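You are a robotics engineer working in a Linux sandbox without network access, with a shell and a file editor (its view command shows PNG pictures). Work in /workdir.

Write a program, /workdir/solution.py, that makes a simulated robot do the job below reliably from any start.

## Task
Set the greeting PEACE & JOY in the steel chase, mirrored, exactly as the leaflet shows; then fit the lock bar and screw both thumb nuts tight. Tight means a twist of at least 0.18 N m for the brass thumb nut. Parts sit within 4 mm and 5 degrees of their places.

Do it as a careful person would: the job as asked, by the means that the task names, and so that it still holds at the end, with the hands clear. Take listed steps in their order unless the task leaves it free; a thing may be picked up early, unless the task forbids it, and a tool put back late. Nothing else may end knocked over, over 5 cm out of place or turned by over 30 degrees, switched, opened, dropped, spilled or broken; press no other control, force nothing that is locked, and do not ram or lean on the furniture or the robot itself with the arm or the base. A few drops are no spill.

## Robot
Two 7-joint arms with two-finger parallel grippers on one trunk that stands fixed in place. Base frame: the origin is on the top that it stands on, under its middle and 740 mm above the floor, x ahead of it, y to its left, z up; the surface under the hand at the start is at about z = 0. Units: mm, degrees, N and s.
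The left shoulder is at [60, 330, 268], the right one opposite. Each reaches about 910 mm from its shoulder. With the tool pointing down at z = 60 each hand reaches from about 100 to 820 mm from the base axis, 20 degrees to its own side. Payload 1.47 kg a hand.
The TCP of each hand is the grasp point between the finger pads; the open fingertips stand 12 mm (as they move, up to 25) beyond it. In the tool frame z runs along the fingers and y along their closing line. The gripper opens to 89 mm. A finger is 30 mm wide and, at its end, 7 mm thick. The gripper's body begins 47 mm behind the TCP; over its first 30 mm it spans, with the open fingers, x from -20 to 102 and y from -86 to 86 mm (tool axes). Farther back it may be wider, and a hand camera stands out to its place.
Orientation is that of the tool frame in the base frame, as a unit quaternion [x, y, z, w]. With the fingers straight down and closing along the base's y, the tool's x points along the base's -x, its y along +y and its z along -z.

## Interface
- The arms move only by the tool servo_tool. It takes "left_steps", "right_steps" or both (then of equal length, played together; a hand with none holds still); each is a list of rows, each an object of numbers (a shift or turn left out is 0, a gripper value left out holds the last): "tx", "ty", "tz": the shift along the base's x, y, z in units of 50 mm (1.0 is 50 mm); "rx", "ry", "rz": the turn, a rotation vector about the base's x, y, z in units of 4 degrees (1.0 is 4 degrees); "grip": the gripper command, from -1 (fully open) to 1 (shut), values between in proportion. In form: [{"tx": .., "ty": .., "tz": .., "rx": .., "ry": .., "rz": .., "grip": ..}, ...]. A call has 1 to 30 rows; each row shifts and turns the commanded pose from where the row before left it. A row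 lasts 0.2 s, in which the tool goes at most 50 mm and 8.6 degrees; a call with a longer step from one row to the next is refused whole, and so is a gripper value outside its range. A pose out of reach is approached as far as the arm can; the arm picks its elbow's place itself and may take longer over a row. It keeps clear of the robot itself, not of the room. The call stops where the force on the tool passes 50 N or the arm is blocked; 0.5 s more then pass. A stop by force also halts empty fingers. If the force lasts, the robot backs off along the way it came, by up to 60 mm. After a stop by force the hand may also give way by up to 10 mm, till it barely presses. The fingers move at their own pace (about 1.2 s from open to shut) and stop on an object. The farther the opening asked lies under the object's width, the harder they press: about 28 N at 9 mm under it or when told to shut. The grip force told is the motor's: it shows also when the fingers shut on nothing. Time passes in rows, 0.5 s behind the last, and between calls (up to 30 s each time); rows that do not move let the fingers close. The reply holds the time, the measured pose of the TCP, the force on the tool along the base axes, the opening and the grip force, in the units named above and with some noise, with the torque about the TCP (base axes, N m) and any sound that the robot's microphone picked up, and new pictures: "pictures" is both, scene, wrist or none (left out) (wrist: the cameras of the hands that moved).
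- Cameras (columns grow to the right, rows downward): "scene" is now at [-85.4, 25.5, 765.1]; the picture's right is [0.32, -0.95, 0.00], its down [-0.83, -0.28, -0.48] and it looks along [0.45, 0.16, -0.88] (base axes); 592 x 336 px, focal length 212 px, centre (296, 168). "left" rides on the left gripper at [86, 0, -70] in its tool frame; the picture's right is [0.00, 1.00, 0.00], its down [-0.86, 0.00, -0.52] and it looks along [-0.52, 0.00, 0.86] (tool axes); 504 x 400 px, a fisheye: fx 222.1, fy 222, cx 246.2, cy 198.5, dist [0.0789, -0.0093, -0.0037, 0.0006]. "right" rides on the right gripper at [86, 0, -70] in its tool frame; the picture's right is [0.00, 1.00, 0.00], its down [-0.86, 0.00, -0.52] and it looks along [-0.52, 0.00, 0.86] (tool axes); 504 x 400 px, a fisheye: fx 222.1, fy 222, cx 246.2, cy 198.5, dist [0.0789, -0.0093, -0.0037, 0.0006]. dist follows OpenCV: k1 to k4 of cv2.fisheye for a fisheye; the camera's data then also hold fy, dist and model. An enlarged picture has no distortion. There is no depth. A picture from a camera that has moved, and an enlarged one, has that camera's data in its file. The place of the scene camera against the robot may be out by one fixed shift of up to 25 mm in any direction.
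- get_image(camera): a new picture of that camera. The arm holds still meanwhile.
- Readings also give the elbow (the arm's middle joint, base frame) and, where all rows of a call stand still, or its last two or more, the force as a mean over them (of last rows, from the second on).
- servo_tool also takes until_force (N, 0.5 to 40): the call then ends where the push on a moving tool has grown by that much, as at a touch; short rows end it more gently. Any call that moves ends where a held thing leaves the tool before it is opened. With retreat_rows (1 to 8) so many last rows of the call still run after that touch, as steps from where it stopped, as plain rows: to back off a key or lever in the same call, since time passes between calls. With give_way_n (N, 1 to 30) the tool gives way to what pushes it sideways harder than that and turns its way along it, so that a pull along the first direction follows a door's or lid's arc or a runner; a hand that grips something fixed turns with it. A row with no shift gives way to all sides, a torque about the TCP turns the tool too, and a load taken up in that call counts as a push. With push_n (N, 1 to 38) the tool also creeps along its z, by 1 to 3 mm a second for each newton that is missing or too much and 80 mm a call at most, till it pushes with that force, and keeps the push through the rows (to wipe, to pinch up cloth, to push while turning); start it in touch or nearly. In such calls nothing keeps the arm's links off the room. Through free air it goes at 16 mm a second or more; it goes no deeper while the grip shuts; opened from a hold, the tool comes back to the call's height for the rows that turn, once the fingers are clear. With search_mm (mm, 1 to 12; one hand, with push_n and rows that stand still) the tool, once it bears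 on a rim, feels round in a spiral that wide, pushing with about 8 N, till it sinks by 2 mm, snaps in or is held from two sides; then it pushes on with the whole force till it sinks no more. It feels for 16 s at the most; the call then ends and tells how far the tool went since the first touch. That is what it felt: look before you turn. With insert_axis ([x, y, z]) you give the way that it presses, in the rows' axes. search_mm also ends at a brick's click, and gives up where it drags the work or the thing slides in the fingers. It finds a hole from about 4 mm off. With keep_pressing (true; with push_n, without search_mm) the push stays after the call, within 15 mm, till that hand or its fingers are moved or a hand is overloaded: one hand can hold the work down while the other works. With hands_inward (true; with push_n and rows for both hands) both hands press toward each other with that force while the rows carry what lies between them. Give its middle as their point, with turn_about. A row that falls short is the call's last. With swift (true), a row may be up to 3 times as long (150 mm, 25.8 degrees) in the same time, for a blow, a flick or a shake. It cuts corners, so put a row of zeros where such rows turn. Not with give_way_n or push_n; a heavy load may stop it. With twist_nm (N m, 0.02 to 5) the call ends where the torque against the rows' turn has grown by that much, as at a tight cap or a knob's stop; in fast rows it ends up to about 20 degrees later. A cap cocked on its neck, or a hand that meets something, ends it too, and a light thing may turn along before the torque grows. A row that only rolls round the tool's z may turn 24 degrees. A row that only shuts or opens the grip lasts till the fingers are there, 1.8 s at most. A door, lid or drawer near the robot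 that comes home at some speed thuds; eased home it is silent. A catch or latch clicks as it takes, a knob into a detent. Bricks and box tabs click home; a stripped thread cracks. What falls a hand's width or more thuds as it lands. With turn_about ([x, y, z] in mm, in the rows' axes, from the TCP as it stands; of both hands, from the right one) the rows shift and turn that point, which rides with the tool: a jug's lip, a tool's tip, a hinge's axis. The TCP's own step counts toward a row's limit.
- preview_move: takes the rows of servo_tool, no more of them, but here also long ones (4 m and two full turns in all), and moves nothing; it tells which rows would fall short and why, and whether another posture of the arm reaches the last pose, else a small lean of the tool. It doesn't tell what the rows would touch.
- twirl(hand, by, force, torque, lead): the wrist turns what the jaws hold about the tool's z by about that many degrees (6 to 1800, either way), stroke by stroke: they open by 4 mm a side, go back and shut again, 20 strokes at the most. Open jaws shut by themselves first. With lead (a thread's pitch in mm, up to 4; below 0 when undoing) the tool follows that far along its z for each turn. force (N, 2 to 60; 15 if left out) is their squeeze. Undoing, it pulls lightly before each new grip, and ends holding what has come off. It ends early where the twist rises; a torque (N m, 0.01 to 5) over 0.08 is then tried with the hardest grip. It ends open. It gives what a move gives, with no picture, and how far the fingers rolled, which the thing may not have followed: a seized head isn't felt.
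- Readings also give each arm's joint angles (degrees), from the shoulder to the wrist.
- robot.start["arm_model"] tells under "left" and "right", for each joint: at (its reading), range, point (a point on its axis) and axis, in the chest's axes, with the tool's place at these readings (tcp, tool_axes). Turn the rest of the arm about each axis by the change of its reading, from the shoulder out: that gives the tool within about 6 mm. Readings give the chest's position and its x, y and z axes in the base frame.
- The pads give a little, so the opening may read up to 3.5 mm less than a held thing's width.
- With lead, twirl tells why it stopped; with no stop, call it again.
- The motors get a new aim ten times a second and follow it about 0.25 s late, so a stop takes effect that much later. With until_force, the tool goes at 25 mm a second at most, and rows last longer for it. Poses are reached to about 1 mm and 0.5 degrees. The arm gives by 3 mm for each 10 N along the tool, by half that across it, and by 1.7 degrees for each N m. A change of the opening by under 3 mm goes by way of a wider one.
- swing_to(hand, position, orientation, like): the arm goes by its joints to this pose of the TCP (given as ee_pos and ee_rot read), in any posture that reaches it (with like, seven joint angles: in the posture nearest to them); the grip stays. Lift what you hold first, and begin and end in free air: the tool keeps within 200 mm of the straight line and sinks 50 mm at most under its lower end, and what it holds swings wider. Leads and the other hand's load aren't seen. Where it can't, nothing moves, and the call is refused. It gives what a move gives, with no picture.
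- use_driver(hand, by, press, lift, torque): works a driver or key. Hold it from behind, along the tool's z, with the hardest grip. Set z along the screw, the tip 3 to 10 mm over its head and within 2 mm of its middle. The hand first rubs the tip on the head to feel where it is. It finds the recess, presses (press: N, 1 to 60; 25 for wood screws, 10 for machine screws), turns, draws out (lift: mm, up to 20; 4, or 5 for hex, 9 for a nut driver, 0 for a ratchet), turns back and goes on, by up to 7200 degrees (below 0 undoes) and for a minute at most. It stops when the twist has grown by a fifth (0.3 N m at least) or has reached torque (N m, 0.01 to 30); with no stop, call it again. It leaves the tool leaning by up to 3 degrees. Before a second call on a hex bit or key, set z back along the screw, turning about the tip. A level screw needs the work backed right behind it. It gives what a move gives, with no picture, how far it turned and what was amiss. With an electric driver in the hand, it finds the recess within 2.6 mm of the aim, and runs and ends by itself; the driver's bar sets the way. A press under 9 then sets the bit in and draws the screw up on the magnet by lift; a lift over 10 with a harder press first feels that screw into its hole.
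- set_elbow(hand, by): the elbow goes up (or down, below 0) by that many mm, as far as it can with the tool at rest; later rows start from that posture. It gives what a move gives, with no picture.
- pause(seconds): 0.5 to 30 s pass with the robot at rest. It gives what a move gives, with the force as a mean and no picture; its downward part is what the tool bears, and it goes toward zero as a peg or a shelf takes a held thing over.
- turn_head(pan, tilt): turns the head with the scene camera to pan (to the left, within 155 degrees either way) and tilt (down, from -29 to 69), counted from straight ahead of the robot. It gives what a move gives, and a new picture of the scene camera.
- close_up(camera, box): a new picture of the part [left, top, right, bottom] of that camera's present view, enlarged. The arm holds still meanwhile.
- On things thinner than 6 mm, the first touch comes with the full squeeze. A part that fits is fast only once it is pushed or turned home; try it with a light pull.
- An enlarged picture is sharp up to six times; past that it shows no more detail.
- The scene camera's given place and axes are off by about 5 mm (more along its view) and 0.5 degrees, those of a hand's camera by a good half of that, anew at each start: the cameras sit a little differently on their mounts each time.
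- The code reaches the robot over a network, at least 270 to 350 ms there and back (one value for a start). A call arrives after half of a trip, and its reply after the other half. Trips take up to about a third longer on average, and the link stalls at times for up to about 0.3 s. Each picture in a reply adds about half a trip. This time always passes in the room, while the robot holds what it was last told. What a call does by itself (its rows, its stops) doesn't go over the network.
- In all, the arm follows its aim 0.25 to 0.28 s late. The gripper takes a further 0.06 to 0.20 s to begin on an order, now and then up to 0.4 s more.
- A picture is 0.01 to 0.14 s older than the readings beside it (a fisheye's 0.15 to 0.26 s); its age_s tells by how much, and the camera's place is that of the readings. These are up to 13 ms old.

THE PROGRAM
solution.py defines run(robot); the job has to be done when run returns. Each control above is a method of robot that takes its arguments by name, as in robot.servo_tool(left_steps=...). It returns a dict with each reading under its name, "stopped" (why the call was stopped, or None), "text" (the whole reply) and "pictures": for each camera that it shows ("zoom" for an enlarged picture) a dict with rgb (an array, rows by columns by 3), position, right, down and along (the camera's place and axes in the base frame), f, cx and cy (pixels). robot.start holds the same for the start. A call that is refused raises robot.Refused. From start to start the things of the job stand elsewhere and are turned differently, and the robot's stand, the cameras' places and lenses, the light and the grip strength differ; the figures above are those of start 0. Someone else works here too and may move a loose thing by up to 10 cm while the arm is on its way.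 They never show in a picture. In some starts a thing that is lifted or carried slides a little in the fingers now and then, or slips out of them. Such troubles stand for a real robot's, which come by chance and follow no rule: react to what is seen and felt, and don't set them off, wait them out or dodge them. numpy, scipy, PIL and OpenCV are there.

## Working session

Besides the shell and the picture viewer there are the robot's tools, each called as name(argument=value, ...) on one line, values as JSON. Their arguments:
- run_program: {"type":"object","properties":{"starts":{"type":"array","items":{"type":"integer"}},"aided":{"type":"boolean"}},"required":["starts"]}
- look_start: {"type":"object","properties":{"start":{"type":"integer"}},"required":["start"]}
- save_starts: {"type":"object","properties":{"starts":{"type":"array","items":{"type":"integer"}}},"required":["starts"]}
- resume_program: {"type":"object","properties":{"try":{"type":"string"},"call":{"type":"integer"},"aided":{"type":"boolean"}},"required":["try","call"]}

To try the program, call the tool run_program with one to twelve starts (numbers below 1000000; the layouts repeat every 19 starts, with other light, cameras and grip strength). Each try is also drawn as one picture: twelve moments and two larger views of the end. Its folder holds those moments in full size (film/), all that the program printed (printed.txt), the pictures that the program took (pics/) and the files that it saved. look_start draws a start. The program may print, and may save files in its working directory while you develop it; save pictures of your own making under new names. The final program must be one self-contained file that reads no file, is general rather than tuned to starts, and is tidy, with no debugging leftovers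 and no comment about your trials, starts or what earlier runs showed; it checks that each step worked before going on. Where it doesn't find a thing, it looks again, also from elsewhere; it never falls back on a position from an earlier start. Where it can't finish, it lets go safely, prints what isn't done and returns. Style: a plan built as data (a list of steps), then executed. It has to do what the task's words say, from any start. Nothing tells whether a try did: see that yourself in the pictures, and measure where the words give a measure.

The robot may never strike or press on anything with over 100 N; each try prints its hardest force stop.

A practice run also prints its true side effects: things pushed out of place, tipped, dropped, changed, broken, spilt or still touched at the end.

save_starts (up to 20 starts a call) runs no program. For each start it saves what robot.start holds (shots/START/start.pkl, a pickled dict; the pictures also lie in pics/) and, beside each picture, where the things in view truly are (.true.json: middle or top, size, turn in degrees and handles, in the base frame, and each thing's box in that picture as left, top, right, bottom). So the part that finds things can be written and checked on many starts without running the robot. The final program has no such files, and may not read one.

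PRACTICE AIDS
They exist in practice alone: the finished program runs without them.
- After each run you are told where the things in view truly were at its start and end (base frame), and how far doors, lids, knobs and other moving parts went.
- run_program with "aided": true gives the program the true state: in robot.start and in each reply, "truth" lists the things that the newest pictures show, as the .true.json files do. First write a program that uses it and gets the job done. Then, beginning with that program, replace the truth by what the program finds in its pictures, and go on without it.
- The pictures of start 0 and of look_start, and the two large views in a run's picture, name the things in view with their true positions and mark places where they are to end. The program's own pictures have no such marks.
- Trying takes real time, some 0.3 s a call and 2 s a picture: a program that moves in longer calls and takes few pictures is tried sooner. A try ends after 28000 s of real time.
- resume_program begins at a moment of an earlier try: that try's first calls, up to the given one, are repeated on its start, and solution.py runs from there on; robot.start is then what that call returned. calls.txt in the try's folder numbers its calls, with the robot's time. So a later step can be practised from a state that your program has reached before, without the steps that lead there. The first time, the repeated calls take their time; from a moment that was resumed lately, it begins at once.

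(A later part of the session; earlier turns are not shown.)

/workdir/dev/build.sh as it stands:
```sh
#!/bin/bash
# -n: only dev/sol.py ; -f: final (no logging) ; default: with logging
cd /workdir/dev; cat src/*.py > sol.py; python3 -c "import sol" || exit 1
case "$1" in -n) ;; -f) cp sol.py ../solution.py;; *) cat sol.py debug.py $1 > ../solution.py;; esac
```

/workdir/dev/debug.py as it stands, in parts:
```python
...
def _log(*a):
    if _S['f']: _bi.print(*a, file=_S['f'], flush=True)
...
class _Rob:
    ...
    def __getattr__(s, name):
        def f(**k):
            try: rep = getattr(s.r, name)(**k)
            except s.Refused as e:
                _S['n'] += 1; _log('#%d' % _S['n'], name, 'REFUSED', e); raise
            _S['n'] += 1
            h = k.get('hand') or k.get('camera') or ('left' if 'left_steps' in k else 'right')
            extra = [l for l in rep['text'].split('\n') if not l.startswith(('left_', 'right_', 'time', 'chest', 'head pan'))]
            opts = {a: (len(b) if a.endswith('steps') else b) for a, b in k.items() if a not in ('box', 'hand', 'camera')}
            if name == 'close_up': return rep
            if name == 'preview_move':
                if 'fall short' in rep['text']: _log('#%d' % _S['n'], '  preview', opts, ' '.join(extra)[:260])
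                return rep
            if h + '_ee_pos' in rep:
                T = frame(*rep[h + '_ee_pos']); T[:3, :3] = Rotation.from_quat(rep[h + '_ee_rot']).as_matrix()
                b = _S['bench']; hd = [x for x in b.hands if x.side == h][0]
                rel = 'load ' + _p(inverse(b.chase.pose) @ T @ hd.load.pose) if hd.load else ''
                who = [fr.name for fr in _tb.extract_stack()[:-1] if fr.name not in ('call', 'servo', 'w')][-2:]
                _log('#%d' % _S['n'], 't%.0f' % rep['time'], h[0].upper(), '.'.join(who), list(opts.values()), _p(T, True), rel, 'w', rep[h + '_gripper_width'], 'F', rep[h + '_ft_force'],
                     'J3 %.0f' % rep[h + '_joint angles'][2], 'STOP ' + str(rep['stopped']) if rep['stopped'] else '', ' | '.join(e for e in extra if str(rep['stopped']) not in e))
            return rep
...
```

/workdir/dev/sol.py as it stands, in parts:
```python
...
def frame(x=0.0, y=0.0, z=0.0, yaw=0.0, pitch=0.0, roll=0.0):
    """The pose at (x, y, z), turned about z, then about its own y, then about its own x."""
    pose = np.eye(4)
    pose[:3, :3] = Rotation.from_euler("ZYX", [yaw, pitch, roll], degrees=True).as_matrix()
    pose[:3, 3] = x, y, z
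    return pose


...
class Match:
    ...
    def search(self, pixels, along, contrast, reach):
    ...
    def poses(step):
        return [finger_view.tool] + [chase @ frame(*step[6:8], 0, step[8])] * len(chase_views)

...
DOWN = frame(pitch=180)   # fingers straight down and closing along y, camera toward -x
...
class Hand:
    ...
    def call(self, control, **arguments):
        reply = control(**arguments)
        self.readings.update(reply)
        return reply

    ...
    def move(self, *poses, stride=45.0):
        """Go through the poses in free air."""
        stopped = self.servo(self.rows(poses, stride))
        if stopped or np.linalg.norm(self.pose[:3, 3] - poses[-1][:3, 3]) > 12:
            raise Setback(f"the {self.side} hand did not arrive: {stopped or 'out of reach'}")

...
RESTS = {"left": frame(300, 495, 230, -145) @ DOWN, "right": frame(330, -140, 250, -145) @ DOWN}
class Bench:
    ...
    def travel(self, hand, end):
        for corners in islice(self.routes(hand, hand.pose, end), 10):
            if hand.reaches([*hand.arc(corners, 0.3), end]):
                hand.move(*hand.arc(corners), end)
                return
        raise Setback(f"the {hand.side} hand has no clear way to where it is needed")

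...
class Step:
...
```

```bash
cd /workdir && sed -n '1,110p' runs/007_start1/out.txt | cut -c1-250
```

```text
== find the chase and the parts cpu 0
#2 t5 L travel.move [20] (299.8 494.5 230.0|-145.0 -0.1 -0.1)  w 88.7 F [0.1, -0.4, 0.3] J3 -20  left joints allow a turn about the tool's z of: [250.0, -250.0]
#3 t7 R tour.grip [1] (390.6 29.4 321.9|0.0 0.0 0.0)  w 48.8 F [-0.5, -0.5, 0.2] J3 5  right joints allow a turn about the tool's z of: [300.0, -40.0]
#5 t9 R travel.move [5] (409.5 160.0 231.1|-0.1 -7.9 0.0)  w 48.8 F [0.5, 0.0, 0.5] J3 9  right joints allow a turn about the tool's z of: [330.0, -60.0]
#9 t12 R travel.move [6] (410.6 -20.2 228.0|0.1 -7.9 0.1)  w 48.8 F [0.2, 0.2, -0.5] J3 5  right joints allow a turn about the tool's z of: [310.0, -40.0]
#12 t16 R travel.move [13] (299.3 19.6 231.6|-90.0 -0.1 0.1)  w 48.8 F [0.8, 0.0, 0.4] J3 15  right joints allow a turn about the tool's z of: [210.0, -140.0]
#15 t21 R travel.move [13] (190.0 -9.9 230.3|-179.0 0.1 -0.1)  w 48.8 F [-0.4, -0.5, 0.6] J3 27  right joints allow a turn about the tool's z of: [160.0, -250.0]
#18 t23 R travel.move [5] (168.9 150.5 229.7|-179.0 -8.1 0.0)  w 48.8 F [-0.3, -0.5, -0.7] J3 37  right joints allow a turn about the tool's z of: [100.0, -290.0]
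#21 t27 R travel.move [11] (331.3 -139.9 249.9|-145.1 -0.1 -0.0)  w 48.8 F [0.6, 0.6, -0.1] J3 9  right joints allow a turn about the tool's z of: [220.0, -250.0]
#22 t29 L tour.grip [1] (299.9 494.6 230.1|-144.8 -0.1 -0.1)  w 48.8 F [0.5, 1.0, -0.2] J3 -20  left joints allow a turn about the tool's z of: [250.0, -250.0]
#24 t34 L travel.move [19] (410.3 349.8 230.5|-4.9 -7.9 -0.0)  w 48.8 F [-0.3, 0.3, 0.5] J3 20  left joints allow a turn about the tool's z of: [360.0, -60.0]
#28 t37 L travel.move [5] (409.6 500.2 230.2|-0.0 -7.9 0.2)  w 48.8 F [0.0, 0.5, -0.6] J3 9  left joints allow a turn about the tool's z of: [360.0, -30.0]
#31 t41 L travel.move [13] (330.5 330.6 229.7|-90.3 -0.0 -0.2)  w 48.8 F [-0.2, 0.5, 0.0] J3 7  left joints allow a turn about the tool's z of: [340.0, -160.0]
#34 t44 L travel.move [5] (299.6 489.2 229.8|-89.9 14.9 -0.2)  w 48.8 F [0.3, 0.5, -0.9] J3 -1  left joints allow a turn about the tool's z of: [310.0, -180.0]
#37 t48 L travel.move [13] (280.2 319.8 230.1|-179.8 -0.1 0.2)  w 48.8 F [-0.4, -0.9, 0.3] J3 -10  left joints allow a turn about the tool's z of: [260.0, -210.0]
#40 t51 L travel.move [7] (179.7 520.4 230.1|180.0 -7.8 0.1)  w 48.8 F [-1.2, -0.4, -0.1] J3 -35  left joints allow a turn about the tool's z of: [210.0, -310.0]
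   v6 survey ['chase'] (243.2 274.2 0.0|-68.8 0.0 0.0) d (0.2 0.2 0.0|0.2 0.0 0.0) a 0.92 
== set star as block 1 of line 1 cpu 14
#45 t70 L travel.move [13] (359.8 448.7 126.0|-93.0 -0.2 -0.1)  w 48.8 F [-0.2, -0.5, -0.2] J3 -21  left joints allow a turn about the tool's z of: [290.0, -110.0]
#46 t71 L pick.grip [1] (359.9 449.0 126.2|-93.0 -0.2 -0.1)  w 45.0 F [0.2, 0.2, -0.1] J3 -21  left joints allow a turn about the tool's z of: [290.0, -110.0]
   v47 sees ['star'] (359.2 451.4 0.0|-92.9 0.0 0.0) d (0.5 -0.3 0.0|-0.1 0.0 0.0) a 0.93 
#48 t73 L pick.move [3] (357.7 447.7 59.6|-92.9 0.0 0.2)  w 45.0 F [0.2, 0.6, 0.4] J3 -23  left joints allow a turn about the tool's z of: [290.0, -110.0]
#49 t74 L settle.move [1] (359.7 448.7 57.3|-93.0 0.0 0.2)  w 45.0 F [-0.2, 0.5, 0.0] J3 -23  left joints allow a turn about the tool's z of: [290.0, -110.0]
#50 t76 L pick.feel [6, 3.0] (359.7 448.7 35.9|-92.8 0.2 -0.1)  w 45.0 F [0.5, -0.6, 0.3] J3 -23  left joints allow a turn about the tool's z of: [290.0, -100.0]
#51 t78 L pick.grip [1] (359.4 448.7 35.6|-92.6 0.2 -0.2)  w 0.0 F [-0.3, 1.4, -0.8] J3 -23  left joints allow a turn about the tool's z of: [290.0, -100.0]
PRINT set star as block 1 of line 1: the star is not between the fingers
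#52 t80 L carry_out.grip [1] (359.4 448.7 35.6|-92.6 0.2 -0.2)  w 49.2 F [0.2, 0.0, -0.4] J3 -23  left joints allow a turn about the tool's z of: [290.0, -100.0]
#53 t82 L carry_out.move [2] (359.0 448.2 105.3|-92.6 0.2 -0.1)  w 49.2 F [0.0, -0.4, -0.5] J3 -21  left joints allow a turn about the tool's z of: [290.0, -110.0]
#57 t84 L travel.move [2] (360.0 448.8 126.0|-93.1 -0.0 -0.3)  w 49.2 F [-0.2, -0.3, -0.2] J3 -22  left joints allow a turn about the tool's z of: [290.0, -110.0]
#58 t85 L pick.grip [1] (360.1 448.8 125.9|-93.1 -0.0 -0.3)  w 45.1 F [0.2, 0.2, -1.2] J3 -22  left joints allow a turn about the tool's z of: [290.0, -110.0]
   v59 sees ['star'] (359.1 450.6 0.0|-92.9 0.0 0.0) d (0.8 -0.0 0.0|-0.0 0.0 0.0) a 0.06 
#61 t87 L travel.move [4] (359.5 451.5 230.9|-92.4 0.2 -0.0)  w 45.1 F [-0.5, -0.6, -0.3] J3 -18  left joints allow a turn about the tool's z of: [310.0, -180.0]
PRINT set star as block 1 of line 1: the star is not where it was
#66 t92 L travel.move [4] (368.4 502.1 125.3|-83.0 -0.3 0.1)  w 45.1 F [0.2, -1.3, -0.4] J3 -25  left joints allow a turn about the tool's z of: [290.0, -110.0]
#67 t93 L pick.grip [1] (368.3 502.1 125.3|-83.0 -0.3 0.2)  w 45.1 F [0.4, 0.6, 0.8] J3 -25  left joints allow a turn about the tool's z of: [290.0, -110.0]
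   v68 sees ['star'] (367.6 505.4 0.0|-82.9 0.0 0.0) d (-0.1 -0.4 0.0|0.2 0.0 0.0) a 0.95 
#69 t95 L pick.move [3] (366.7 502.4 59.4|-83.0 0.1 -0.4)  w 45.1 F [0.0, 0.0, 0.1] J3 -26  left joints allow a turn about the tool's z of: [290.0, -100.0]
#70 t96 L settle.move [1] (368.8 502.1 57.1|-82.9 -0.3 0.4)  w 45.1 F [0.2, -0.4, -0.4] J3 -26  left joints allow a turn about the tool's z of: [290.0, -100.0]
#71 t97 L settle.move [1] (367.7 503.0 57.6|-82.9 0.1 -0.2)  w 45.1 F [-0.6, -0.8, -0.5] J3 -26  left joints allow a turn about the tool's z of: [290.0, -100.0]
#72 t99 L pick.feel [6, 3.0] (367.8 502.5 34.5|-82.9 0.2 0.1)  w 45.1 F [0.3, 0.4, -0.1] J3 -26  left joints allow a turn about the tool's z of: [240.0, -110.0]
#73 t100 L pick.grip [1] (367.7 502.5 34.7|-82.9 0.3 0.2)  w 36.1 F [-0.3, 0.7, 0.4] J3 -26  left joints allow a turn about the tool's z of: [240.0, -110.0]
#74 t102 L pick.move [3] (366.9 502.3 74.6|-82.9 0.3 0.2) load (-170.6 198.8 39.9|-14.1 0.0 0.0) w 36.1 F [0.4, 0.2, -1.0] J3 -26  left joints allow a turn about the tool's z of: [290.0, -100.0]
#76 t104 L travel.move [8] (267.1 294.0 75.9|-69.0 0.1 -0.1) load (-12.6 29.5 41.2|-0.2 -0.2 -0.2) w 36.1 F [0.6, 0.1, 0.2] J3 -1  left joints allow a turn about the tool's z of: [340.0, -70.0]
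   v77 measure_load ['star'] (266.4 296.7 41.8|-68.9 -0.8 -0.3) d (-0.0 -0.4 0.3|0.1 -0.4 -0.3) a 0.90 in chase (-12.6 29.8 41.8|-0.1 -0.8 -0.3)
   v77 sees ['chase'] (242.8 273.7 0.0|-68.8 0.0 0.0) d (0.3 -0.6 0.0|-0.0 0.0 0.0) a 0.90 
#78 t106 L set_block.move [3] (264.4 294.2 54.3|-69.1 0.3 0.4) load (-14.1 27.6 19.9|-0.2 -0.5 -0.1) w 36.1 F [0.5, -0.7, -0.1] J3 -0  left joints allow a turn about the tool's z of: [340.0, -60.0]
#79 t108 L settle.move [1] (265.4 294.7 56.0|-68.5 0.7 0.4) load (-14.5 28.7 21.6|0.4 -0.0 -0.1) w 36.1 F [0.0, 0.0, -0.2] J3 0  left joints allow a turn about the tool's z of: [340.0, -60.0]
#80 t109 L settle.move [1] (265.9 293.9 54.8|-69.1 0.8 1.0) load (-13.6 29.3 20.4|-0.2 0.1 0.5) w 36.1 F [0.2, -0.6, -0.6] J3 1  left joints allow a turn about the tool's z of: [340.0, -60.0]
#81 t110 L settle.move [1] (265.9 294.0 54.6|-69.1 0.7 0.4) load (-13.6 28.9 20.2|-0.2 -0.0 -0.1) w 36.1 F [-0.3, 0.2, -0.8] J3 0  left joints allow a turn about the tool's z of: [340.0, -60.0]
#82 t112 L set_block.feel [8, 3.0] (264.8 294.0 43.0|-68.6 0.8 0.3) load (-14.1 27.9 8.6|0.2 0.0 -0.2) w 36.1 F [0.4, -0.1, 0.1] J3 1  left joints allow a turn about the tool's z of: [340.0, -60.0]
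#83 t114 L set_block.feel [3, 6] (263.1 298.3 42.9|-68.6 0.8 0.3) load (-18.7 27.8 8.5|0.2 0.0 -0.2) w 36.1 F [1.2, 0.7, -0.2] J3 -12  left joints allow a turn about the tool's z of: [340.0, -60.0]
#84 t115 L release.grip [1] (262.7 298.4 42.6|-68.6 0.8 0.3)  w 44.9 F [0.0, 0.2, -0.5] J3 -12  left joints allow a turn about the tool's z of: [340.0, -60.0]
#85 t116 L release.move [4] (262.1 298.1 107.5|-68.6 0.7 0.4)  w 44.9 F [0.1, 0.4, -0.5] J3 -11  left joints allow a turn about the tool's z of: [350.0, -80.0]
   v86 sees ['star'] (262.2 301.3 8.5|-68.6 0.0 -0.2) d (0.0 0.2 -0.0|-0.0 0.0 0.0) a 0.80 in chase (-18.7 28.1 8.5|0.2 0.0 -0.2)
== set E as block 2 of line 1 cpu 16
#90 t122 L travel.move [11] (190.5 448.6 119.3|2.5 15.3 -0.4)  w 44.9 F [0.3, -1.3, 0.5] J3 -15  left joints allow a turn about the tool's z of: [360.0, -90.0]
#91 t123 L pick.grip [1] (190.5 448.4 119.2|2.4 15.3 -0.3)  w 31.7 F [0.6, 0.4, 0.1] J3 -15  left joints allow a turn about the tool's z of: [360.0, -90.0]
   v92 sees ['E'] (159.5 447.6 0.0|-87.3 0.0 0.0) d (-0.3 0.1 0.0|0.3 0.0 0.0) a 0.95 
#93 t125 L pick.move [3] (171.3 447.6 55.2|2.7 15.2 0.1)  w 31.7 F [-0.7, -0.9, 0.1] J3 -17  left joints allow a turn about the tool's z of: [300.0, -20.0]
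#94 t126 L settle.move [1] (172.4 448.4 54.3|2.7 14.9 0.2)  w 31.7 F [0.9, 0.2, -0.3] J3 -17  left joints allow a turn about the tool's z of: [360.0, -30.0]
#95 t128 L pick.feel [6, 3.0] (165.0 448.0 31.4|2.6 14.8 -0.2)  w 31.7 F [0.7, -0.3, 0.0] J3 -18  left joints allow a turn about the tool's z of: [300.0, -20.0]
#96 t130 L pick.grip [1] (165.0 447.9 31.4|3.1 14.8 -0.2)  w 22.7 F [-0.1, -0.6, -0.1] J3 -18  left joints allow a turn about the tool's z of: [300.0, -20.0]
#97 t131 L pick.move [3] (165.3 447.8 71.5|3.1 14.8 -0.2) load (-192.1 -14.4 40.1|-18.5 0.0 0.0) w 22.7 F [0.4, 0.2, -0.6] J3 -18  left joints allow a turn about the tool's z of: [300.0, -30.0]
#99 t138 L travel.move [30] (271.7 527.2 71.5|153.4 15.0 0.2) load (-221.5 122.3 40.1|131.8 0.4 -0.2) w 22.7 F [-0.4, 0.6, -0.6] J3 -76  left joints allow a turn about the tool's z of: [140.0, -270.0]
#100 t141 L travel.move [7] (227.1 480.6 71.0|122.0 15.1 0.0) load (-193.0 61.2 39.6|100.3 0.2 -0.3) w 22.7 F [0.0, -0.5, 0.3] J3 -73  left joints allow a turn about the tool's z of: [110.0, -330.0]
   v101 measure_load ['E'] (230.7 475.0 40.6|32.3 0.2 -0.2) d (0.1 -0.6 1.1|0.7 0.1 0.2) a 0.92 in chase (-192.0 61.6 40.6|101.1 0.2 -0.2)
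#102 t142 L move_aside.move [3] (225.9 480.6 36.8|121.9 15.1 -0.1) load (-192.8 60.3 6.6|101.1 0.2 -0.1) w 22.7 F [0.2, -0.2, -0.5] J3 -83  left joints allow a turn about the tool's z of: [110.0, -300.0]
#103 t145 L move_aside.feel [8, 3.0] (226.3 479.8 31.5|122.4 15.1 -0.4) load (-192.0 60.6 1.3|101.6 -0.1 -0.1) w 22.7 F [0.1, -0.4, -0.4] J3 -85 STOP stopped in row 8 (left hand): the force on the tool changed by as much as was asked; the commanded p
#104 t146 L release.grip [1] (226.3 479.8 31.4|122.4 15.1 -0.4)  w 31.4 F [0.1, -1.0, 0.2] J3 -85  left joints allow a turn about the tool's z of: [110.0, -300.0]
#105 t148 L release.move [4] (216.3 493.9 94.2|122.4 15.0 -0.6)  w 31.4 F [-0.1, -0.3, 0.2] J3 -67  left joints allow a turn about the tool's z of: [110.0, -340.0]
#109 t153 L travel.move [17] (235.1 479.1 126.8|-147.5 0.2 0.2)  w 31.4 F [-0.2, 0.0, 0.7] J3 -37  left joints allow a turn about the tool's z of: [220.0, -240.0]
#110 t155 L pick.grip [1] (235.1 479.2 126.7|-147.5 0.1 0.1)  w 44.8 F [0.4, -0.4, -0.2] J3 -37  left joints allow a turn about the tool's z of: [220.0, -240.0]
   v111 sees ['E'] (230.3 474.4 1.3|32.7 -0.1 -0.1) d (0.3 -0.4 0.0|-0.1 0.0 0.0) a 0.96 
#112 t157 L pick.move [3] (236.1 477.2 60.9|-146.9 0.0 0.3)  w 44.8 F [0.8, -0.2, -0.1] J3 -45  left joints allow a turn about the tool's z of: [220.0, -200.0]
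#113 t158 L settle.move [1] (235.3 478.2 58.9|-147.5 0.2 0.3)  w 44.8 F [0.5, -0.2, 0.0] J3 -46  left joints allow a turn about the tool's z of: [210.0, -200.0]
#114 t160 L pick.feel [6, 3.0] (235.9 478.0 36.7|-147.5 0.2 0.3)  w 44.8 F [-0.3, -0.9, -0.5] J3 -49  left joints allow a turn about the tool's z of: [210.0, -200.0]
#115 t161 L pick.grip [1] (236.0 478.0 36.6|-147.0 0.1 -0.1)  w 36.2 F [-0.5, -0.6, -0.5] J3 -48  left joints allow a turn about the tool's z of: [210.0, -200.0]
#116 t163 L pick.move [3] (235.9 477.8 77.1|-147.0 0.3 -0.2) load (-191.5 60.9 41.8|101.5 -0.3 -0.0) w 36.2 F [0.7, 0.0, 0.0] J3 -42  left joints allow a turn about the tool's z of: [220.0, -200.0]
#118 t167 L travel.move [14] (275.9 266.2 74.8|111.3 -0.3 0.2) load (12.0 28.1 39.5|-0.1 0.3 -0.4) w 36.2 F [-1.3, -0.1, -0.9] J3 -37  left joints allow a turn about the tool's z of: [170.0, -250.0]
   v119 measure_load ['E'] (273.5 272.0 39.9|-68.6 0.9 -0.1) d (0.5 0.0 0.2|0.4 0.7 0.2) a 0.91 in chase (12.8 28.0 39.9|0.2 0.9 -0.1)
   v119 sees ['chase'] (242.3 274.2 0.0|-68.7 0.0 0.0) d (-0.7 -0.3 0.0|0.1 0.0 0.0) a 0.92 
#120 t168 L set_block.move [2] (274.2 269.3 56.0|111.0 0.8 0.1) load (10.4 27.9 20.8|-0.2 -0.1 -0.2) w 36.2 F [0.1, 0.8, -0.4] J3 -40  left joints allow a turn about the tool's z of: [170.0, -250.0]
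#121 t170 L settle.move [1] (276.2 267.6 55.2|111.0 0.8 -0.4) load (12.7 29.5 20.0|-0.2 -0.1 0.4) w 36.2 F [0.0, -0.5, 0.3] J3 -40  left joints allow a turn about the tool's z of: [170.0, -250.0]
#122 t170 L settle.move [1] (275.7 268.0 56.4|111.0 0.8 0.1) load (12.2 28.9 21.2|-0.2 -0.1 -0.2) w 36.2 F [0.4, -0.6, -0.3] J3 -40  left joints allow a turn about the tool's z of: [170.0, -250.0]
#123 t172 L settle.move [1] (275.3 268.8 55.1|111.5 0.8 0.2) load (11.3 28.7 19.9|0.3 -0.1 -0.2) w 36.2 F [-0.3, 0.0, 1.0] J3 -40  left joints allow a turn about the tool's z of: [170.0, -250.0]
#124 t174 L set_block.feel [8, 3.0] (275.4 267.8 44.5|111.0 0.3 -0.4) load (12.0 28.8 9.4|-0.2 0.4 0.3) w 36.2 F [0.4, -1.0, 0.7] J3 -40 STOP stopped in row 8 (left hand): the force on the tool changed by as much as was asked; the commanded pose now 
#125 t178 L set_block.feel [14, 6] (264.9 293.7 44.5|111.0 0.3 -0.4) load (-16.0 28.4 9.4|-0.2 0.4 0.3) w 36.2 F [0.0, 0.4, 0.3] J3 -41  left joints allow a turn about the tool's z of: [160.0, -250.0]
#126 t179 L release.grip [1] (264.9 293.6 44.4|111.0 0.3 -0.4)  w 44.8 F [0.5, 0.2, -0.3] J3 -41  left joints allow a turn about the tool's z of: [160.0, -250.0]
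#127 t181 L release.move [3] (264.9 294.5 109.3|110.9 0.5 -0.1)  w 44.8 F [0.4, -0.3, 0.1] J3 -34  left joints allow a turn about the tool's z of: [170.0, -260.0]
   v128 sees ['E'] (262.7 299.4 9.4|-69.0 0.4 0.3) d (-0.1 -0.3 0.0|-0.2 0.0 -0.0) a 0.98 in chase (-16.1 28.2 9.4|-0.4 0.4 0.3)
== set C as block 3 of line 1 cpu 17
#132 t188 L travel.move [24] (443.0 37.4 124.6|-74.6 0.2 -0.5)  w 44.8 F [-0.8, 0.0, 0.6] J3 -6  left joints allow a turn about the tool's z of: [320.0, -30.0]
#133 t189 L pick.grip [1] (443.0 37.6 124.7|-74.7 0.0 -0.3)  w 44.8 F [0.3, 0.5, 0.2] J3 -6  left joints allow a turn about the tool's z of: [320.0, -30.0]
   v134 sees ['C'] (442.0 42.1 0.0|-75.1 0.0 0.0) d (-0.0 -0.1 0.0|-0.4 0.0 0.0) a 0.97 
#135 t191 L pick.move [3] (443.9 37.7 60.6|-74.7 0.1 0.3)  w 44.8 F [-0.4, -0.6, 0.2] J3 -8  left joints allow a turn about the tool's z of: [360.0, -40.0]
#136 t192 L settle.move [1] (442.4 37.9 57.1|-75.2 -0.1 -0.2)  w 44.8 F [-0.5, 0.4, 0.2] J3 -8  left joints allow a turn about the tool's z of: [360.0, -40.0]
#137 t194 L pick.feel [6, 3.0] (443.6 37.4 35.6|-75.2 -0.1 -0.2)  w 44.8 F [0.3, -0.1, 0.5] J3 -8  left joints allow a turn about the tool's z of: [360.0, -70.0]
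#138 t196 L pick.grip [1] (443.6 37.4 35.8|-75.2 -0.1 -0.2)  w 36.2 F [-0.2, 0.1, 0.2] J3 -8  left joints allow a turn about the tool's z of: [360.0, -70.0]
#139 t197 L pick.move [3] (442.8 37.7 75.8|-75.2 -0.1 -0.2) load (288.3 101.0 40.0|-6.4 0.0 0.0) w 36.2 F [-0.1, -0.1, -0.2] J3 -8  left joints allow a turn about the tool's z of: [360.0, -40.0]
#141 t200 L travel.move [9] (276.0 267.5 74.3|-68.8 -0.2 -0.0) load (13.6 28.7 38.5|-0.0 -0.0 0.2) w 36.2 F [-0.8, 0.1, -0.8] J3 -17  left joints allow a turn about the tool's z of: [350.0, -70.0]
   v142 measure_load ['C'] (274.4 272.5 39.1|-68.5 -0.7 0.4) d (-0.4 0.2 0.5|0.2 -0.5 0.1) a 0.89 in chase (13.3 29.2 39.1|0.2 -0.7 0.4)
   v142 sees ['chase'] (242.8 274.0 0.0|-68.8 0.0 0.0) d (0.4 0.4 0.0|-0.1 0.0 0.0) a 0.85 
#143 t202 L set_block.move [2] (276.4 267.7 57.3|-68.8 0.3 0.1) load (12.4 29.1 22.0|0.3 -0.1 0.4) w 36.2 F [-0.1, -0.6, 0.7] J3 -17  left joints allow a turn about the tool's z of: [350.0, -70.0]
#144 t203 L settle.move [1] (276.1 266.9 55.7|-69.2 0.9 -0.1) load (12.7 28.4 20.5|-0.2 0.5 0.2) w 36.2 F [-0.5, -0.7, 0.0] J3 -16  left joints allow a turn about the tool's z of: [350.0, -70.0]
#145 t206 L set_block.feel [8, 3.0] (275.6 267.0 43.8|-69.2 0.2 -0.5) load (12.9 27.7 8.5|-0.2 -0.2 -0.2) w 36.2 F [-1.3, -0.6, 1.5] J3 -18 STOP stopped in row 8 (left hand): the force on the tool changed by as much as was asked; the commanded pose n
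#146 t210 L set_block.feel [15, 6] (265.8 292.6 44.2|-69.2 0.2 -0.4) load (-14.5 28.0 8.9|-0.2 -0.2 -0.1) w 36.2 F [1.2, 0.8, -0.3] J3 -19  left joints allow a turn about the tool's z of: [340.0, -70.0]
#147 t211 L release.grip [1] (264.8 292.6 43.6|-69.2 0.3 -0.4)  w 44.8 F [-0.2, -0.3, -0.4] J3 -19  left joints allow a turn about the tool's z of: [340.0, -70.0]
#148 t212 L release.move [3] (265.2 292.5 108.8|-69.2 0.2 -0.3)  w 44.8 F [-0.8, 0.1, 0.6] J3 -16  left joints allow a turn about the tool's z of: [350.0, -80.0]
   v149 sees ['C'] (263.4 297.7 8.9|-69.1 -0.2 -0.1) d (-0.1 -0.2 0.0|-0.2 0.0 0.0) a 0.85 in chase (-14.6 27.8 8.9|-0.3 -0.2 -0.1)
== set A as block 4 of line 1 cpu 17
```

View /workdir/runs/007_start1/film.png

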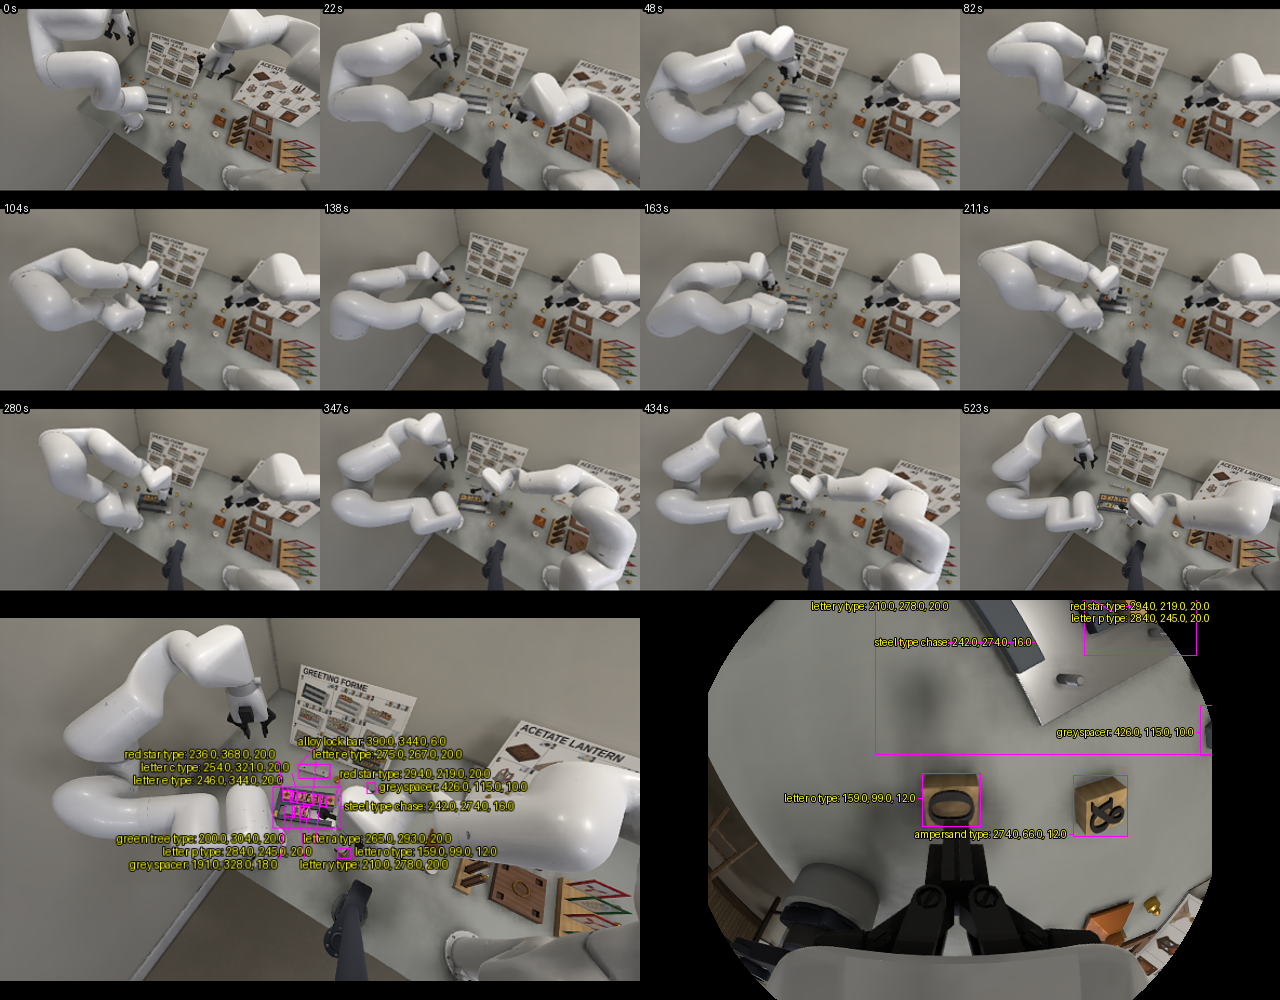

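```bash
cd /workdir && sed -i "s/l.startswith(('left_', 'right_', 'time', 'chest', 'head pan'))/l.startswith(('left_', 'right_', 'time', 'chest', 'head pan', 'left joints', 'right joints'))/; s/'STOP ' + str(rep\['stopped'\])/'STOP ' + str(rep['stopped']).split('; the commanded')[0].replace('the force on the tool changed by as much as was asked','touch')/" dev/debug.py; sed 's/ *\(left\|right\) joints allow.*//' runs/007_start1/out.txt | awk '/block 1 of line 2/{p=1} p' | grep -v "settle\|pick.move\|release" | cut -c1-215 | head -75; grep -c "push_n\|\[3, 6, 3\]" runs/007_start1/out.txt; tail -4 runs/007_start1/out.txt
```

```text
== set spacer as block 1 of line 2 cpu 18
#244 t356 R travel.move [12] (330.5 -139.7 249.5|-144.7 -0.0 -0.3)  w 44.6 F [0.4, 0.3, 0.1] J3 14
#248 t360 L travel.move [12] (423.1 450.7 117.7|-61.2 0.2 0.1)  w 44.6 F [0.3, 0.1, -0.2] J3 -61
#249 t361 L pick.grip [1] (423.0 450.7 117.8|-61.3 0.1 0.1)  w 44.6 F [0.4, 0.0, 0.1] J3 -61
   v250 sees ['spacer'] (423.4 450.5 0.0|-61.4 0.0 0.0) d (0.0 -0.2 0.0|-0.1 0.0 0.0) a 0.95 
#253 t366 L pick.feel [6, 3.0] (423.2 451.3 29.5|-61.7 0.1 0.2)  w 44.6 F [0.0, -0.5, -0.5] J3 -57
#254 t368 L pick.grip [1] (423.2 451.2 29.6|-61.7 0.1 0.2)  w 36.3 F [-0.2, 0.6, 0.5] J3 -57
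#257 t373 L travel.move [10] (425.6 115.6 68.9|-61.1 -0.2 -0.3) load (214.6 115.0 39.3|8.5 -0.3 -0.5) w 36.3 F [0.5, -0.5, -0.4] J3 -53
   v258 measure_load ['spacer'] (425.4 115.2 39.6|-61.1 -0.4 -0.2) d (-0.5 0.2 0.0|-0.3 -0.0 0.2) a 1.00 in chase (214.0 115.0 39.6|8.1 -0.4 -0.2)
#259 t374 L move_aside.move [3] (423.9 115.7 35.4|-61.2 -0.0 0.2) load (213.4 113.8 5.8|8.0 -0.2 0.1) w 36.3 F [0.3, -0.2, -0.6] J3 -47
#260 t377 L move_aside.feel [7, 3.0] (425.5 115.2 29.5|-61.1 0.0 0.3) load (214.3 115.1 -0.1|8.1 -0.1 0.2) w 36.3 F [0.0, -0.7, 0.7] J3 -46 STOP stopped in row 7 (left hand): the force on the tool changed by as much
#264 t385 L travel.move [13] (299.5 494.8 230.0|-145.1 0.3 -0.1)  w 44.9 F [-0.3, -1.4, 0.4] J3 -50
#268 t389 R travel.move [12] (346.1 95.2 124.8|-64.1 -0.3 0.2)  w 44.6 F [-0.2, -0.3, 0.2] J3 25
#269 t390 R pick.grip [1] (346.1 94.9 125.1|-64.2 -0.2 0.1)  w 44.6 F [-0.3, 0.4, 0.0] J3 25
   v270 sees ['spacer'] (343.5 99.7 0.0|-64.0 0.0 0.0) d (-0.1 -0.3 0.0|0.1 0.0 0.0) a 0.95 
#273 t395 R pick.feel [6, 3.0] (345.7 94.8 36.0|-64.1 -0.1 0.1)  w 44.6 F [-0.2, -0.1, -0.3] J3 22
#274 t396 R pick.grip [1] (345.6 94.8 35.8|-64.1 -0.1 0.1)  w 36.1 F [-0.8, -0.2, 0.2] J3 22
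#277 t400 R travel.move [7] (215.1 264.0 75.4|-68.9 0.3 -0.4) load (-5.3 -28.9 39.6|0.4 0.4 -0.4) w 36.1 F [-0.5, -0.1, -0.4] J3 24
   v278 measure_load ['spacer'] (212.7 269.7 39.5|-69.2 0.8 -0.3) d (-0.7 -0.3 -0.3|-0.3 0.5 0.0) a 1.00 in chase (-5.8 -29.1 39.5|0.0 0.8 -0.3)
   v278 sees ['chase'] (241.9 274.1 0.0|-69.3 0.0 0.0) d (0.4 -0.3 0.0|-0.1 0.0 0.0) a 0.77 
#279 t402 R set_block.move [2] (216.0 262.3 55.9|-69.4 -0.6 0.3) load (-3.8 -28.2 19.8|-0.3 0.0 0.2) w 36.1 F [0.4, 0.0, -1.0] J3 22
#283 t407 R set_block.feel [8, 3.0] (215.4 262.8 45.0|-69.0 -0.7 0.0) load (-4.5 -28.8 8.8|0.1 -0.0 -0.0) w 36.1 F [0.7, 0.4, -1.0] J3 22
#284 t409 R set_block.feel [3, 6] (213.8 267.1 45.0|-69.0 -0.8 0.1) load (-9.0 -28.8 8.8|0.1 -0.1 0.1) w 36.1 F [0.9, -0.5, 0.1] J3 22
   v287 sees ['spacer'] (211.5 272.1 8.8|-68.9 -0.1 0.1) d (0.0 -0.4 0.0|0.3 0.0 0.0) a 0.84 in chase (-9.0 -29.1 8.8|0.4 -0.1 0.1)
== set tree as block 2 of line 2 cpu 20
#291 t416 R travel.move [8] (361.8 38.8 126.7|-82.6 -0.1 -0.1)  w 44.9 F [-0.5, -0.4, 0.2] J3 21
#292 t417 R pick.grip [1] (361.7 38.9 126.6|-82.5 -0.1 -0.1)  w 44.9 F [0.0, 0.9, -0.1] J3 21
   v293 sees ['tree'] (361.4 44.5 0.0|-82.6 0.0 0.0) d (-0.2 -0.5 0.0|-0.1 0.0 0.0) a 0.99 
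#296 t422 R pick.feel [6, 3.0] (363.0 38.8 35.5|-82.6 0.4 -0.1)  w 44.9 F [0.2, 0.6, -0.6] J3 18
#297 t424 R pick.grip [1] (363.1 39.0 35.9|-82.6 0.4 -0.1)  w 36.0 F [1.2, -0.6, 0.9] J3 18
#300 t428 R travel.move [8] (223.6 240.3 75.3|-69.2 -0.1 -0.1) load (19.8 -30.0 39.4|0.1 -0.5 -0.0) w 36.0 F [0.1, 0.4, 0.4] J3 23
   v301 measure_load ['tree'] (222.0 245.4 39.7|-69.2 -1.0 0.3) d (-0.3 0.9 0.4|0.0 -0.4 0.2) a 0.94 in chase (19.8 -28.7 39.7|0.1 -1.0 0.3)
   v301 sees ['chase'] (242.1 274.1 0.0|-69.4 0.0 0.0) d (0.0 0.2 0.0|-0.1 0.0 0.0) a 0.84 
#302 t430 R set_block.move [2] (226.3 238.7 56.6|-69.8 0.7 -0.0) load (21.5 -27.2 21.1|-0.4 -0.1 0.2) w 36.0 F [-0.4, 0.0, 0.2] J3 22
#305 t434 R set_block.feel [8, 3.0] (225.3 239.2 44.0|-69.3 0.5 -0.2) load (20.8 -28.2 8.5|0.1 -0.2 -0.0) w 36.0 F [-0.5, -0.1, -0.4] J3 22
#306 t438 R set_block.feel [15, 6] (214.4 267.0 44.1|-69.3 0.7 -0.2) load (-9.2 -28.6 8.6|0.1 -0.1 0.0) w 36.0 F [0.5, 0.6, 1.0] J3 22
   v309 sees ['tree'] (212.4 272.1 8.6|-69.5 -0.1 0.0) d (0.6 0.1 0.0|-0.2 0.0 0.0) a 0.97 in chase (-8.5 -28.5 8.6|-0.1 -0.1 0.0)
== set Y as block 3 of line 2 cpu 20
#311 t447 R travel.move [14] (328.2 -140.4 249.6|-145.4 -0.2 -0.3)  w 44.9 F [-0.4, 0.6, 0.9] J3 5
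#315 t451 L travel.move [9] (268.3 530.2 118.7|-86.0 15.1 -0.2)  w 44.9 F [0.5, -0.2, 0.4] J3 -58
#316 t452 L pick.grip [1] (268.4 530.2 118.8|-86.1 15.0 -0.2)  w 44.9 F [0.2, 0.5, -0.6] J3 -58
   v317 sees ['Y'] (266.4 560.2 0.0|-85.8 0.0 0.0) d (-0.1 0.3 0.0|0.2 0.0 0.0) a 0.93 
#321 t458 L pick.feel [6, 3.0] (266.4 554.3 31.8|-86.2 14.9 -0.4)  w 44.9 F [0.6, 0.2, 0.6] J3 -84
#322 t460 L pick.grip [1] (265.8 554.9 31.7|-85.9 15.0 -0.3)  w 36.1 F [1.0, 0.2, 2.8] J3 -84
#325 t466 L travel.move [15] (154.7 168.3 70.5|-86.0 15.1 -0.3) load (63.4 -116.6 38.8|-16.6 0.2 -0.0) w 36.1 F [0.0, 0.3, -0.3] J3 -25
   v326 measure_load ['Y'] (154.0 174.8 37.0|-86.3 -0.4 -0.4) d (-0.9 -1.2 -1.7|-0.3 -0.5 -0.5) a 0.85 in chase (61.9 -117.4 37.0|-16.9 -0.4 -0.4)
#327 t468 L move_aside.move [3] (155.4 169.5 39.3|-85.9 15.8 0.7) load (61.1 -115.8 6.0|-17.0 0.3 0.4) w 36.1 F [-0.3, -0.2, -0.1] J3 -25
#328 t471 L move_aside.feel [8, 3.0] (156.2 168.2 34.5|-85.6 15.5 0.2) load (62.7 -115.9 1.2|-16.5 0.0 -0.1) w 36.1 F [0.1, 0.3, 0.9] J3 -26 STOP stopped in row 8 (left hand): the force on the tool changed by as muc
#332 t478 L travel.move [13] (299.0 495.4 230.1|-144.8 0.1 -0.2)  w 44.7 F [0.4, -0.3, 0.5] J3 -51
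#336 t482 R travel.move [12] (155.1 172.8 125.6|-85.9 0.0 -0.3)  w 44.9 F [-0.6, -0.3, -0.5] J3 28
#337 t484 R pick.grip [1] (155.6 172.4 125.7|-85.9 0.0 -0.3)  w 44.9 F [0.8, 0.3, 0.1] J3 28
   v338 sees ['Y'] (155.3 174.6 1.2|-85.6 0.0 -0.1) d (-0.0 -0.4 0.0|0.3 0.0 0.0) a 0.95 
#341 t489 R pick.feel [6, 3.0] (156.1 170.9 37.9|-85.5 0.3 -0.1)  w 44.9 F [0.5, -0.9, -0.4] J3 24
#342 t490 R pick.grip [1] (156.0 170.9 38.1|-85.5 0.3 -0.1)  w 35.8 F [-0.7, -0.1, 0.7] J3 24
#345 t493 R travel.move [4] (225.4 238.9 75.8|-69.6 0.0 0.4) load (23.5 -28.0 38.8|-0.3 -0.3 0.5) w 35.8 F [0.7, -0.1, -0.2] J3 26
   v346 measure_load ['Y'] (224.3 242.2 38.2|-70.1 -1.3 0.4) d (0.0 0.2 -0.6|-0.3 -0.9 -0.1) a 0.96 in chase (23.6 -27.9 38.2|-0.7 -1.3 0.4)
   v346 sees ['chase'] (241.8 274.3 0.0|-69.4 0.0 0.0) d (-0.2 -0.2 0.0|-0.0 0.0 0.0) a 0.79 
#347 t495 R set_block.move [2] (224.2 239.2 58.2|-69.0 1.0 -0.1) load (22.4 -29.0 20.7|0.0 -0.2 -0.2) w 35.8 F [0.3, 0.7, 0.1] J3 26
#351 t501 R set_block.feel [8, 3.0] (224.3 239.3 46.4|-69.0 1.0 0.2) load (22.4 -28.7 8.9|0.0 -0.2 0.1) w 35.8 F [-0.3, 0.2, 0.4] J3 25
#352 t506 R set_block.feel [20, 6] (211.0 274.4 46.2|-69.0 0.9 0.3) load (-15.1 -28.7 8.7|0.0 -0.3 0.3) w 35.8 F [-1.2, 0.6, -0.3] J3 25
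   v355 sees ['Y'] (209.0 279.0 8.7|-69.0 -0.3 0.3) d (-0.8 -0.4 0.0|0.4 0.0 -0.0) a 0.71 in chase (-16.0 -29.1 8.7|0.4 -0.3 0.3)
== set O as block 4 of line 2 cpu 22
#359 t512 R travel.move [6] (162.2 95.9 125.9|-102.8 0.2 0.1)  w 44.9 F [0.2, -0.3, -0.1] J3 29
#360 t513 R pick.grip [1] (162.1 95.9 125.9|-102.7 0.2 0.1)  w 44.9 F [0.0, 0.9, 0.0] J3 29
   v361 sees ['O'] (161.8 98.5 0.0|-102.8 0.0 0.0) d (0.3 -0.4 0.0|-0.3 0.0 0.0) a 0.98 
#365 t519 R pick.feel [6, 3.0] (161.3 96.1 35.4|-102.7 -0.1 0.1)  w 44.9 F [0.8, -0.2, -0.1] J3 26
#366 t521 R pick.grip [1] (161.1 95.9 35.2|-102.7 -0.1 0.1)  w 35.9 F [0.6, 0.3, 0.5] J3 25
PRINT set O as block 4 of line 2: the right hand did not arrive: stopped in row 3 (right hand): the held thing left the tool; the commanded pose is now the measured one
PRINT Not done: set O as block 4 of line 2; set J as block 5 of line 2; set & as block 6 of line 2; set spacer as block 7 of line 2; fit the lock bar; screw thumb nut 1 tight; screw thumb nut 2 tight
3
#366 t521 R pick.grip [1] (161.1 95.9 35.2|-102.7 -0.1 0.1)  w 35.9 F [0.6, 0.3, 0.5] J3 25  right joints allow a turn about the tool's z of: [180.0, -220.0]
#367 t523 R pick.move [3] (161.2 96.6 74.9|-102.7 0.1 0.1) load (135.7 -136.3 39.7|-33.4 0.2 -0.0) w 0.0 F [-0.6, 0.5, -0.1] J3 28 STOP stopped in row 3 (right hand): the held thing left the tool; the commanded pose is now the measured one right joints allow a turn about the tool's z of: [170.0, -220.0]
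PRINT set O as block 4 of line 2: the right hand did not arrive: stopped in row 3 (right hand): the held thing left the tool; the commanded pose is now the measured one
PRINT Not done: set O as block 4 of line 2; set J as block 5 of line 2; set & as block 6 of line 2; set spacer as block 7 of line 2; fit the lock bar; screw thumb nut 1 tight; screw thumb nut 2 tight
```

```bash
cd /workdir/dev
cat > x1.py <<'EOF'

def elbow_test(bench):
    hand = bench.hands[1]
    def rep(): _log('   elbow', hand.readings['left_elbow'], hand.readings['left_joint angles'])
    for T in (frame(268,530,118,-86,15)@DOWN, frame(266,554,70,-86,15)@DOWN, frame(272,527,72,153,15)@DOWN, frame(276,266,75,111)@DOWN, frame(270,290,75,-69)@DOWN, frame(155,170,75,-86)@DOWN, RESTS['left']):
        bench.travel(hand, T); rep()
        try: hand.call(bench.robot.set_elbow, hand='left', by=200); rep()
        except bench.robot.Refused: pass
def build_plan():
    return [Step("find", Bench.survey), Step('elbow', elbow_test), Step("bar", fit_bar), Step("n1", screw_nut, (40,)), Step("n2", screw_nut, (-40,))]
EOF
./build.sh x1.py
```

```text
(no output)
```

run_program(starts=[1], aided=true)

```text
start 1: the program ran to its end; ended at 135 s after 95 calls; force stops 0; side effects: none; picture: runs/008_start1/film.png
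truly, at the start (base frame, mm): steel type chase middle [242.0, 274.0, 16.0], turned -69.0 degrees; red star type middle [202.0, 12.0, 12.0], turned -109.0 degrees; letter e type middle [159.0, 448.0, 12.0], turned -87.0 degrees; letter c type middle [442.0, 43.0, 12.0], turned -75.0 degrees; letter a type middle [343.0, 559.0, 12.0], turned -107.0 degrees; letter e type middle [404.0, 104.0, 12.0], turned -117.0 degrees; letter p type middle [290.0, 452.0, 12.0], turned -75.0 degrees; red star type middle [359.0, 452.0, 12.0], turned -93.0 degrees; grey spacer middle [423.0, 451.0, 10.0], turned -61.0 degrees; green tree type middle [362.0, 45.0, 12.0], turned -82.0 degrees; letter y type middle [266.0, 561.0, 12.0], turned -86.0 degrees; letter o type middle [162.0, 99.0, 12.0], turned -103.0 degrees; letter j type middle [174.0, 514.0, 12.0], turned -80.0 degrees; ampersand type middle [274.0, 66.0, 12.0], turned -84.0 degrees; grey spacer middle [343.0, 100.0, 10.0], turned -64.0 degrees; alloy lock bar middle [390.0, 344.0, 6.0], turned 11.0 degrees
truly, at the end (base frame, mm): steel type chase middle [242.0, 274.0, 16.0], turned -69.0 degrees; red star type middle [202.0, 12.0, 12.0], turned -109.0 degrees; letter e type middle [159.0, 448.0, 12.0], turned -87.0 degrees; letter c type middle [442.0, 43.0, 12.0], turned -75.0 degrees; letter a type middle [343.0, 559.0, 12.0], turned -107.0 degrees; letter e type middle [404.0, 104.0, 12.0], turned -117.0 degrees; letter p type middle [290.0, 452.0, 12.0], turned -75.0 degrees; red star type middle [359.0, 452.0, 12.0], turned -93.0 degrees; grey spacer middle [423.0, 451.0, 10.0], turned -61.0 degrees; green tree type middle [362.0, 45.0, 12.0], turned -82.0 degrees; letter y type middle [266.0, 561.0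, 12.0], turned -86.0 degrees; letter o type middle [162.0, 99.0, 12.0], turned -103.0 degrees; letter j type middle [174.0, 514.0, 12.0], turned -80.0 degrees; ampersand type middle [274.0, 66.0, 12.0], turned -84.0 degrees; grey spacer middle [343.0, 100.0, 10.0], turned -64.0 degrees; alloy lock bar middle [439.0, 284.0, 6.0], turned 16.0 degrees
#71 bar: the fingers met something at the bar
#82 bar: the bar is not where it was
#95 bar: the left hand did not arrive: stopped in row 1 (left hand): the held thing left the tool; the commanded pose is now the measu
#95 Not done: bar; n1; n2
```

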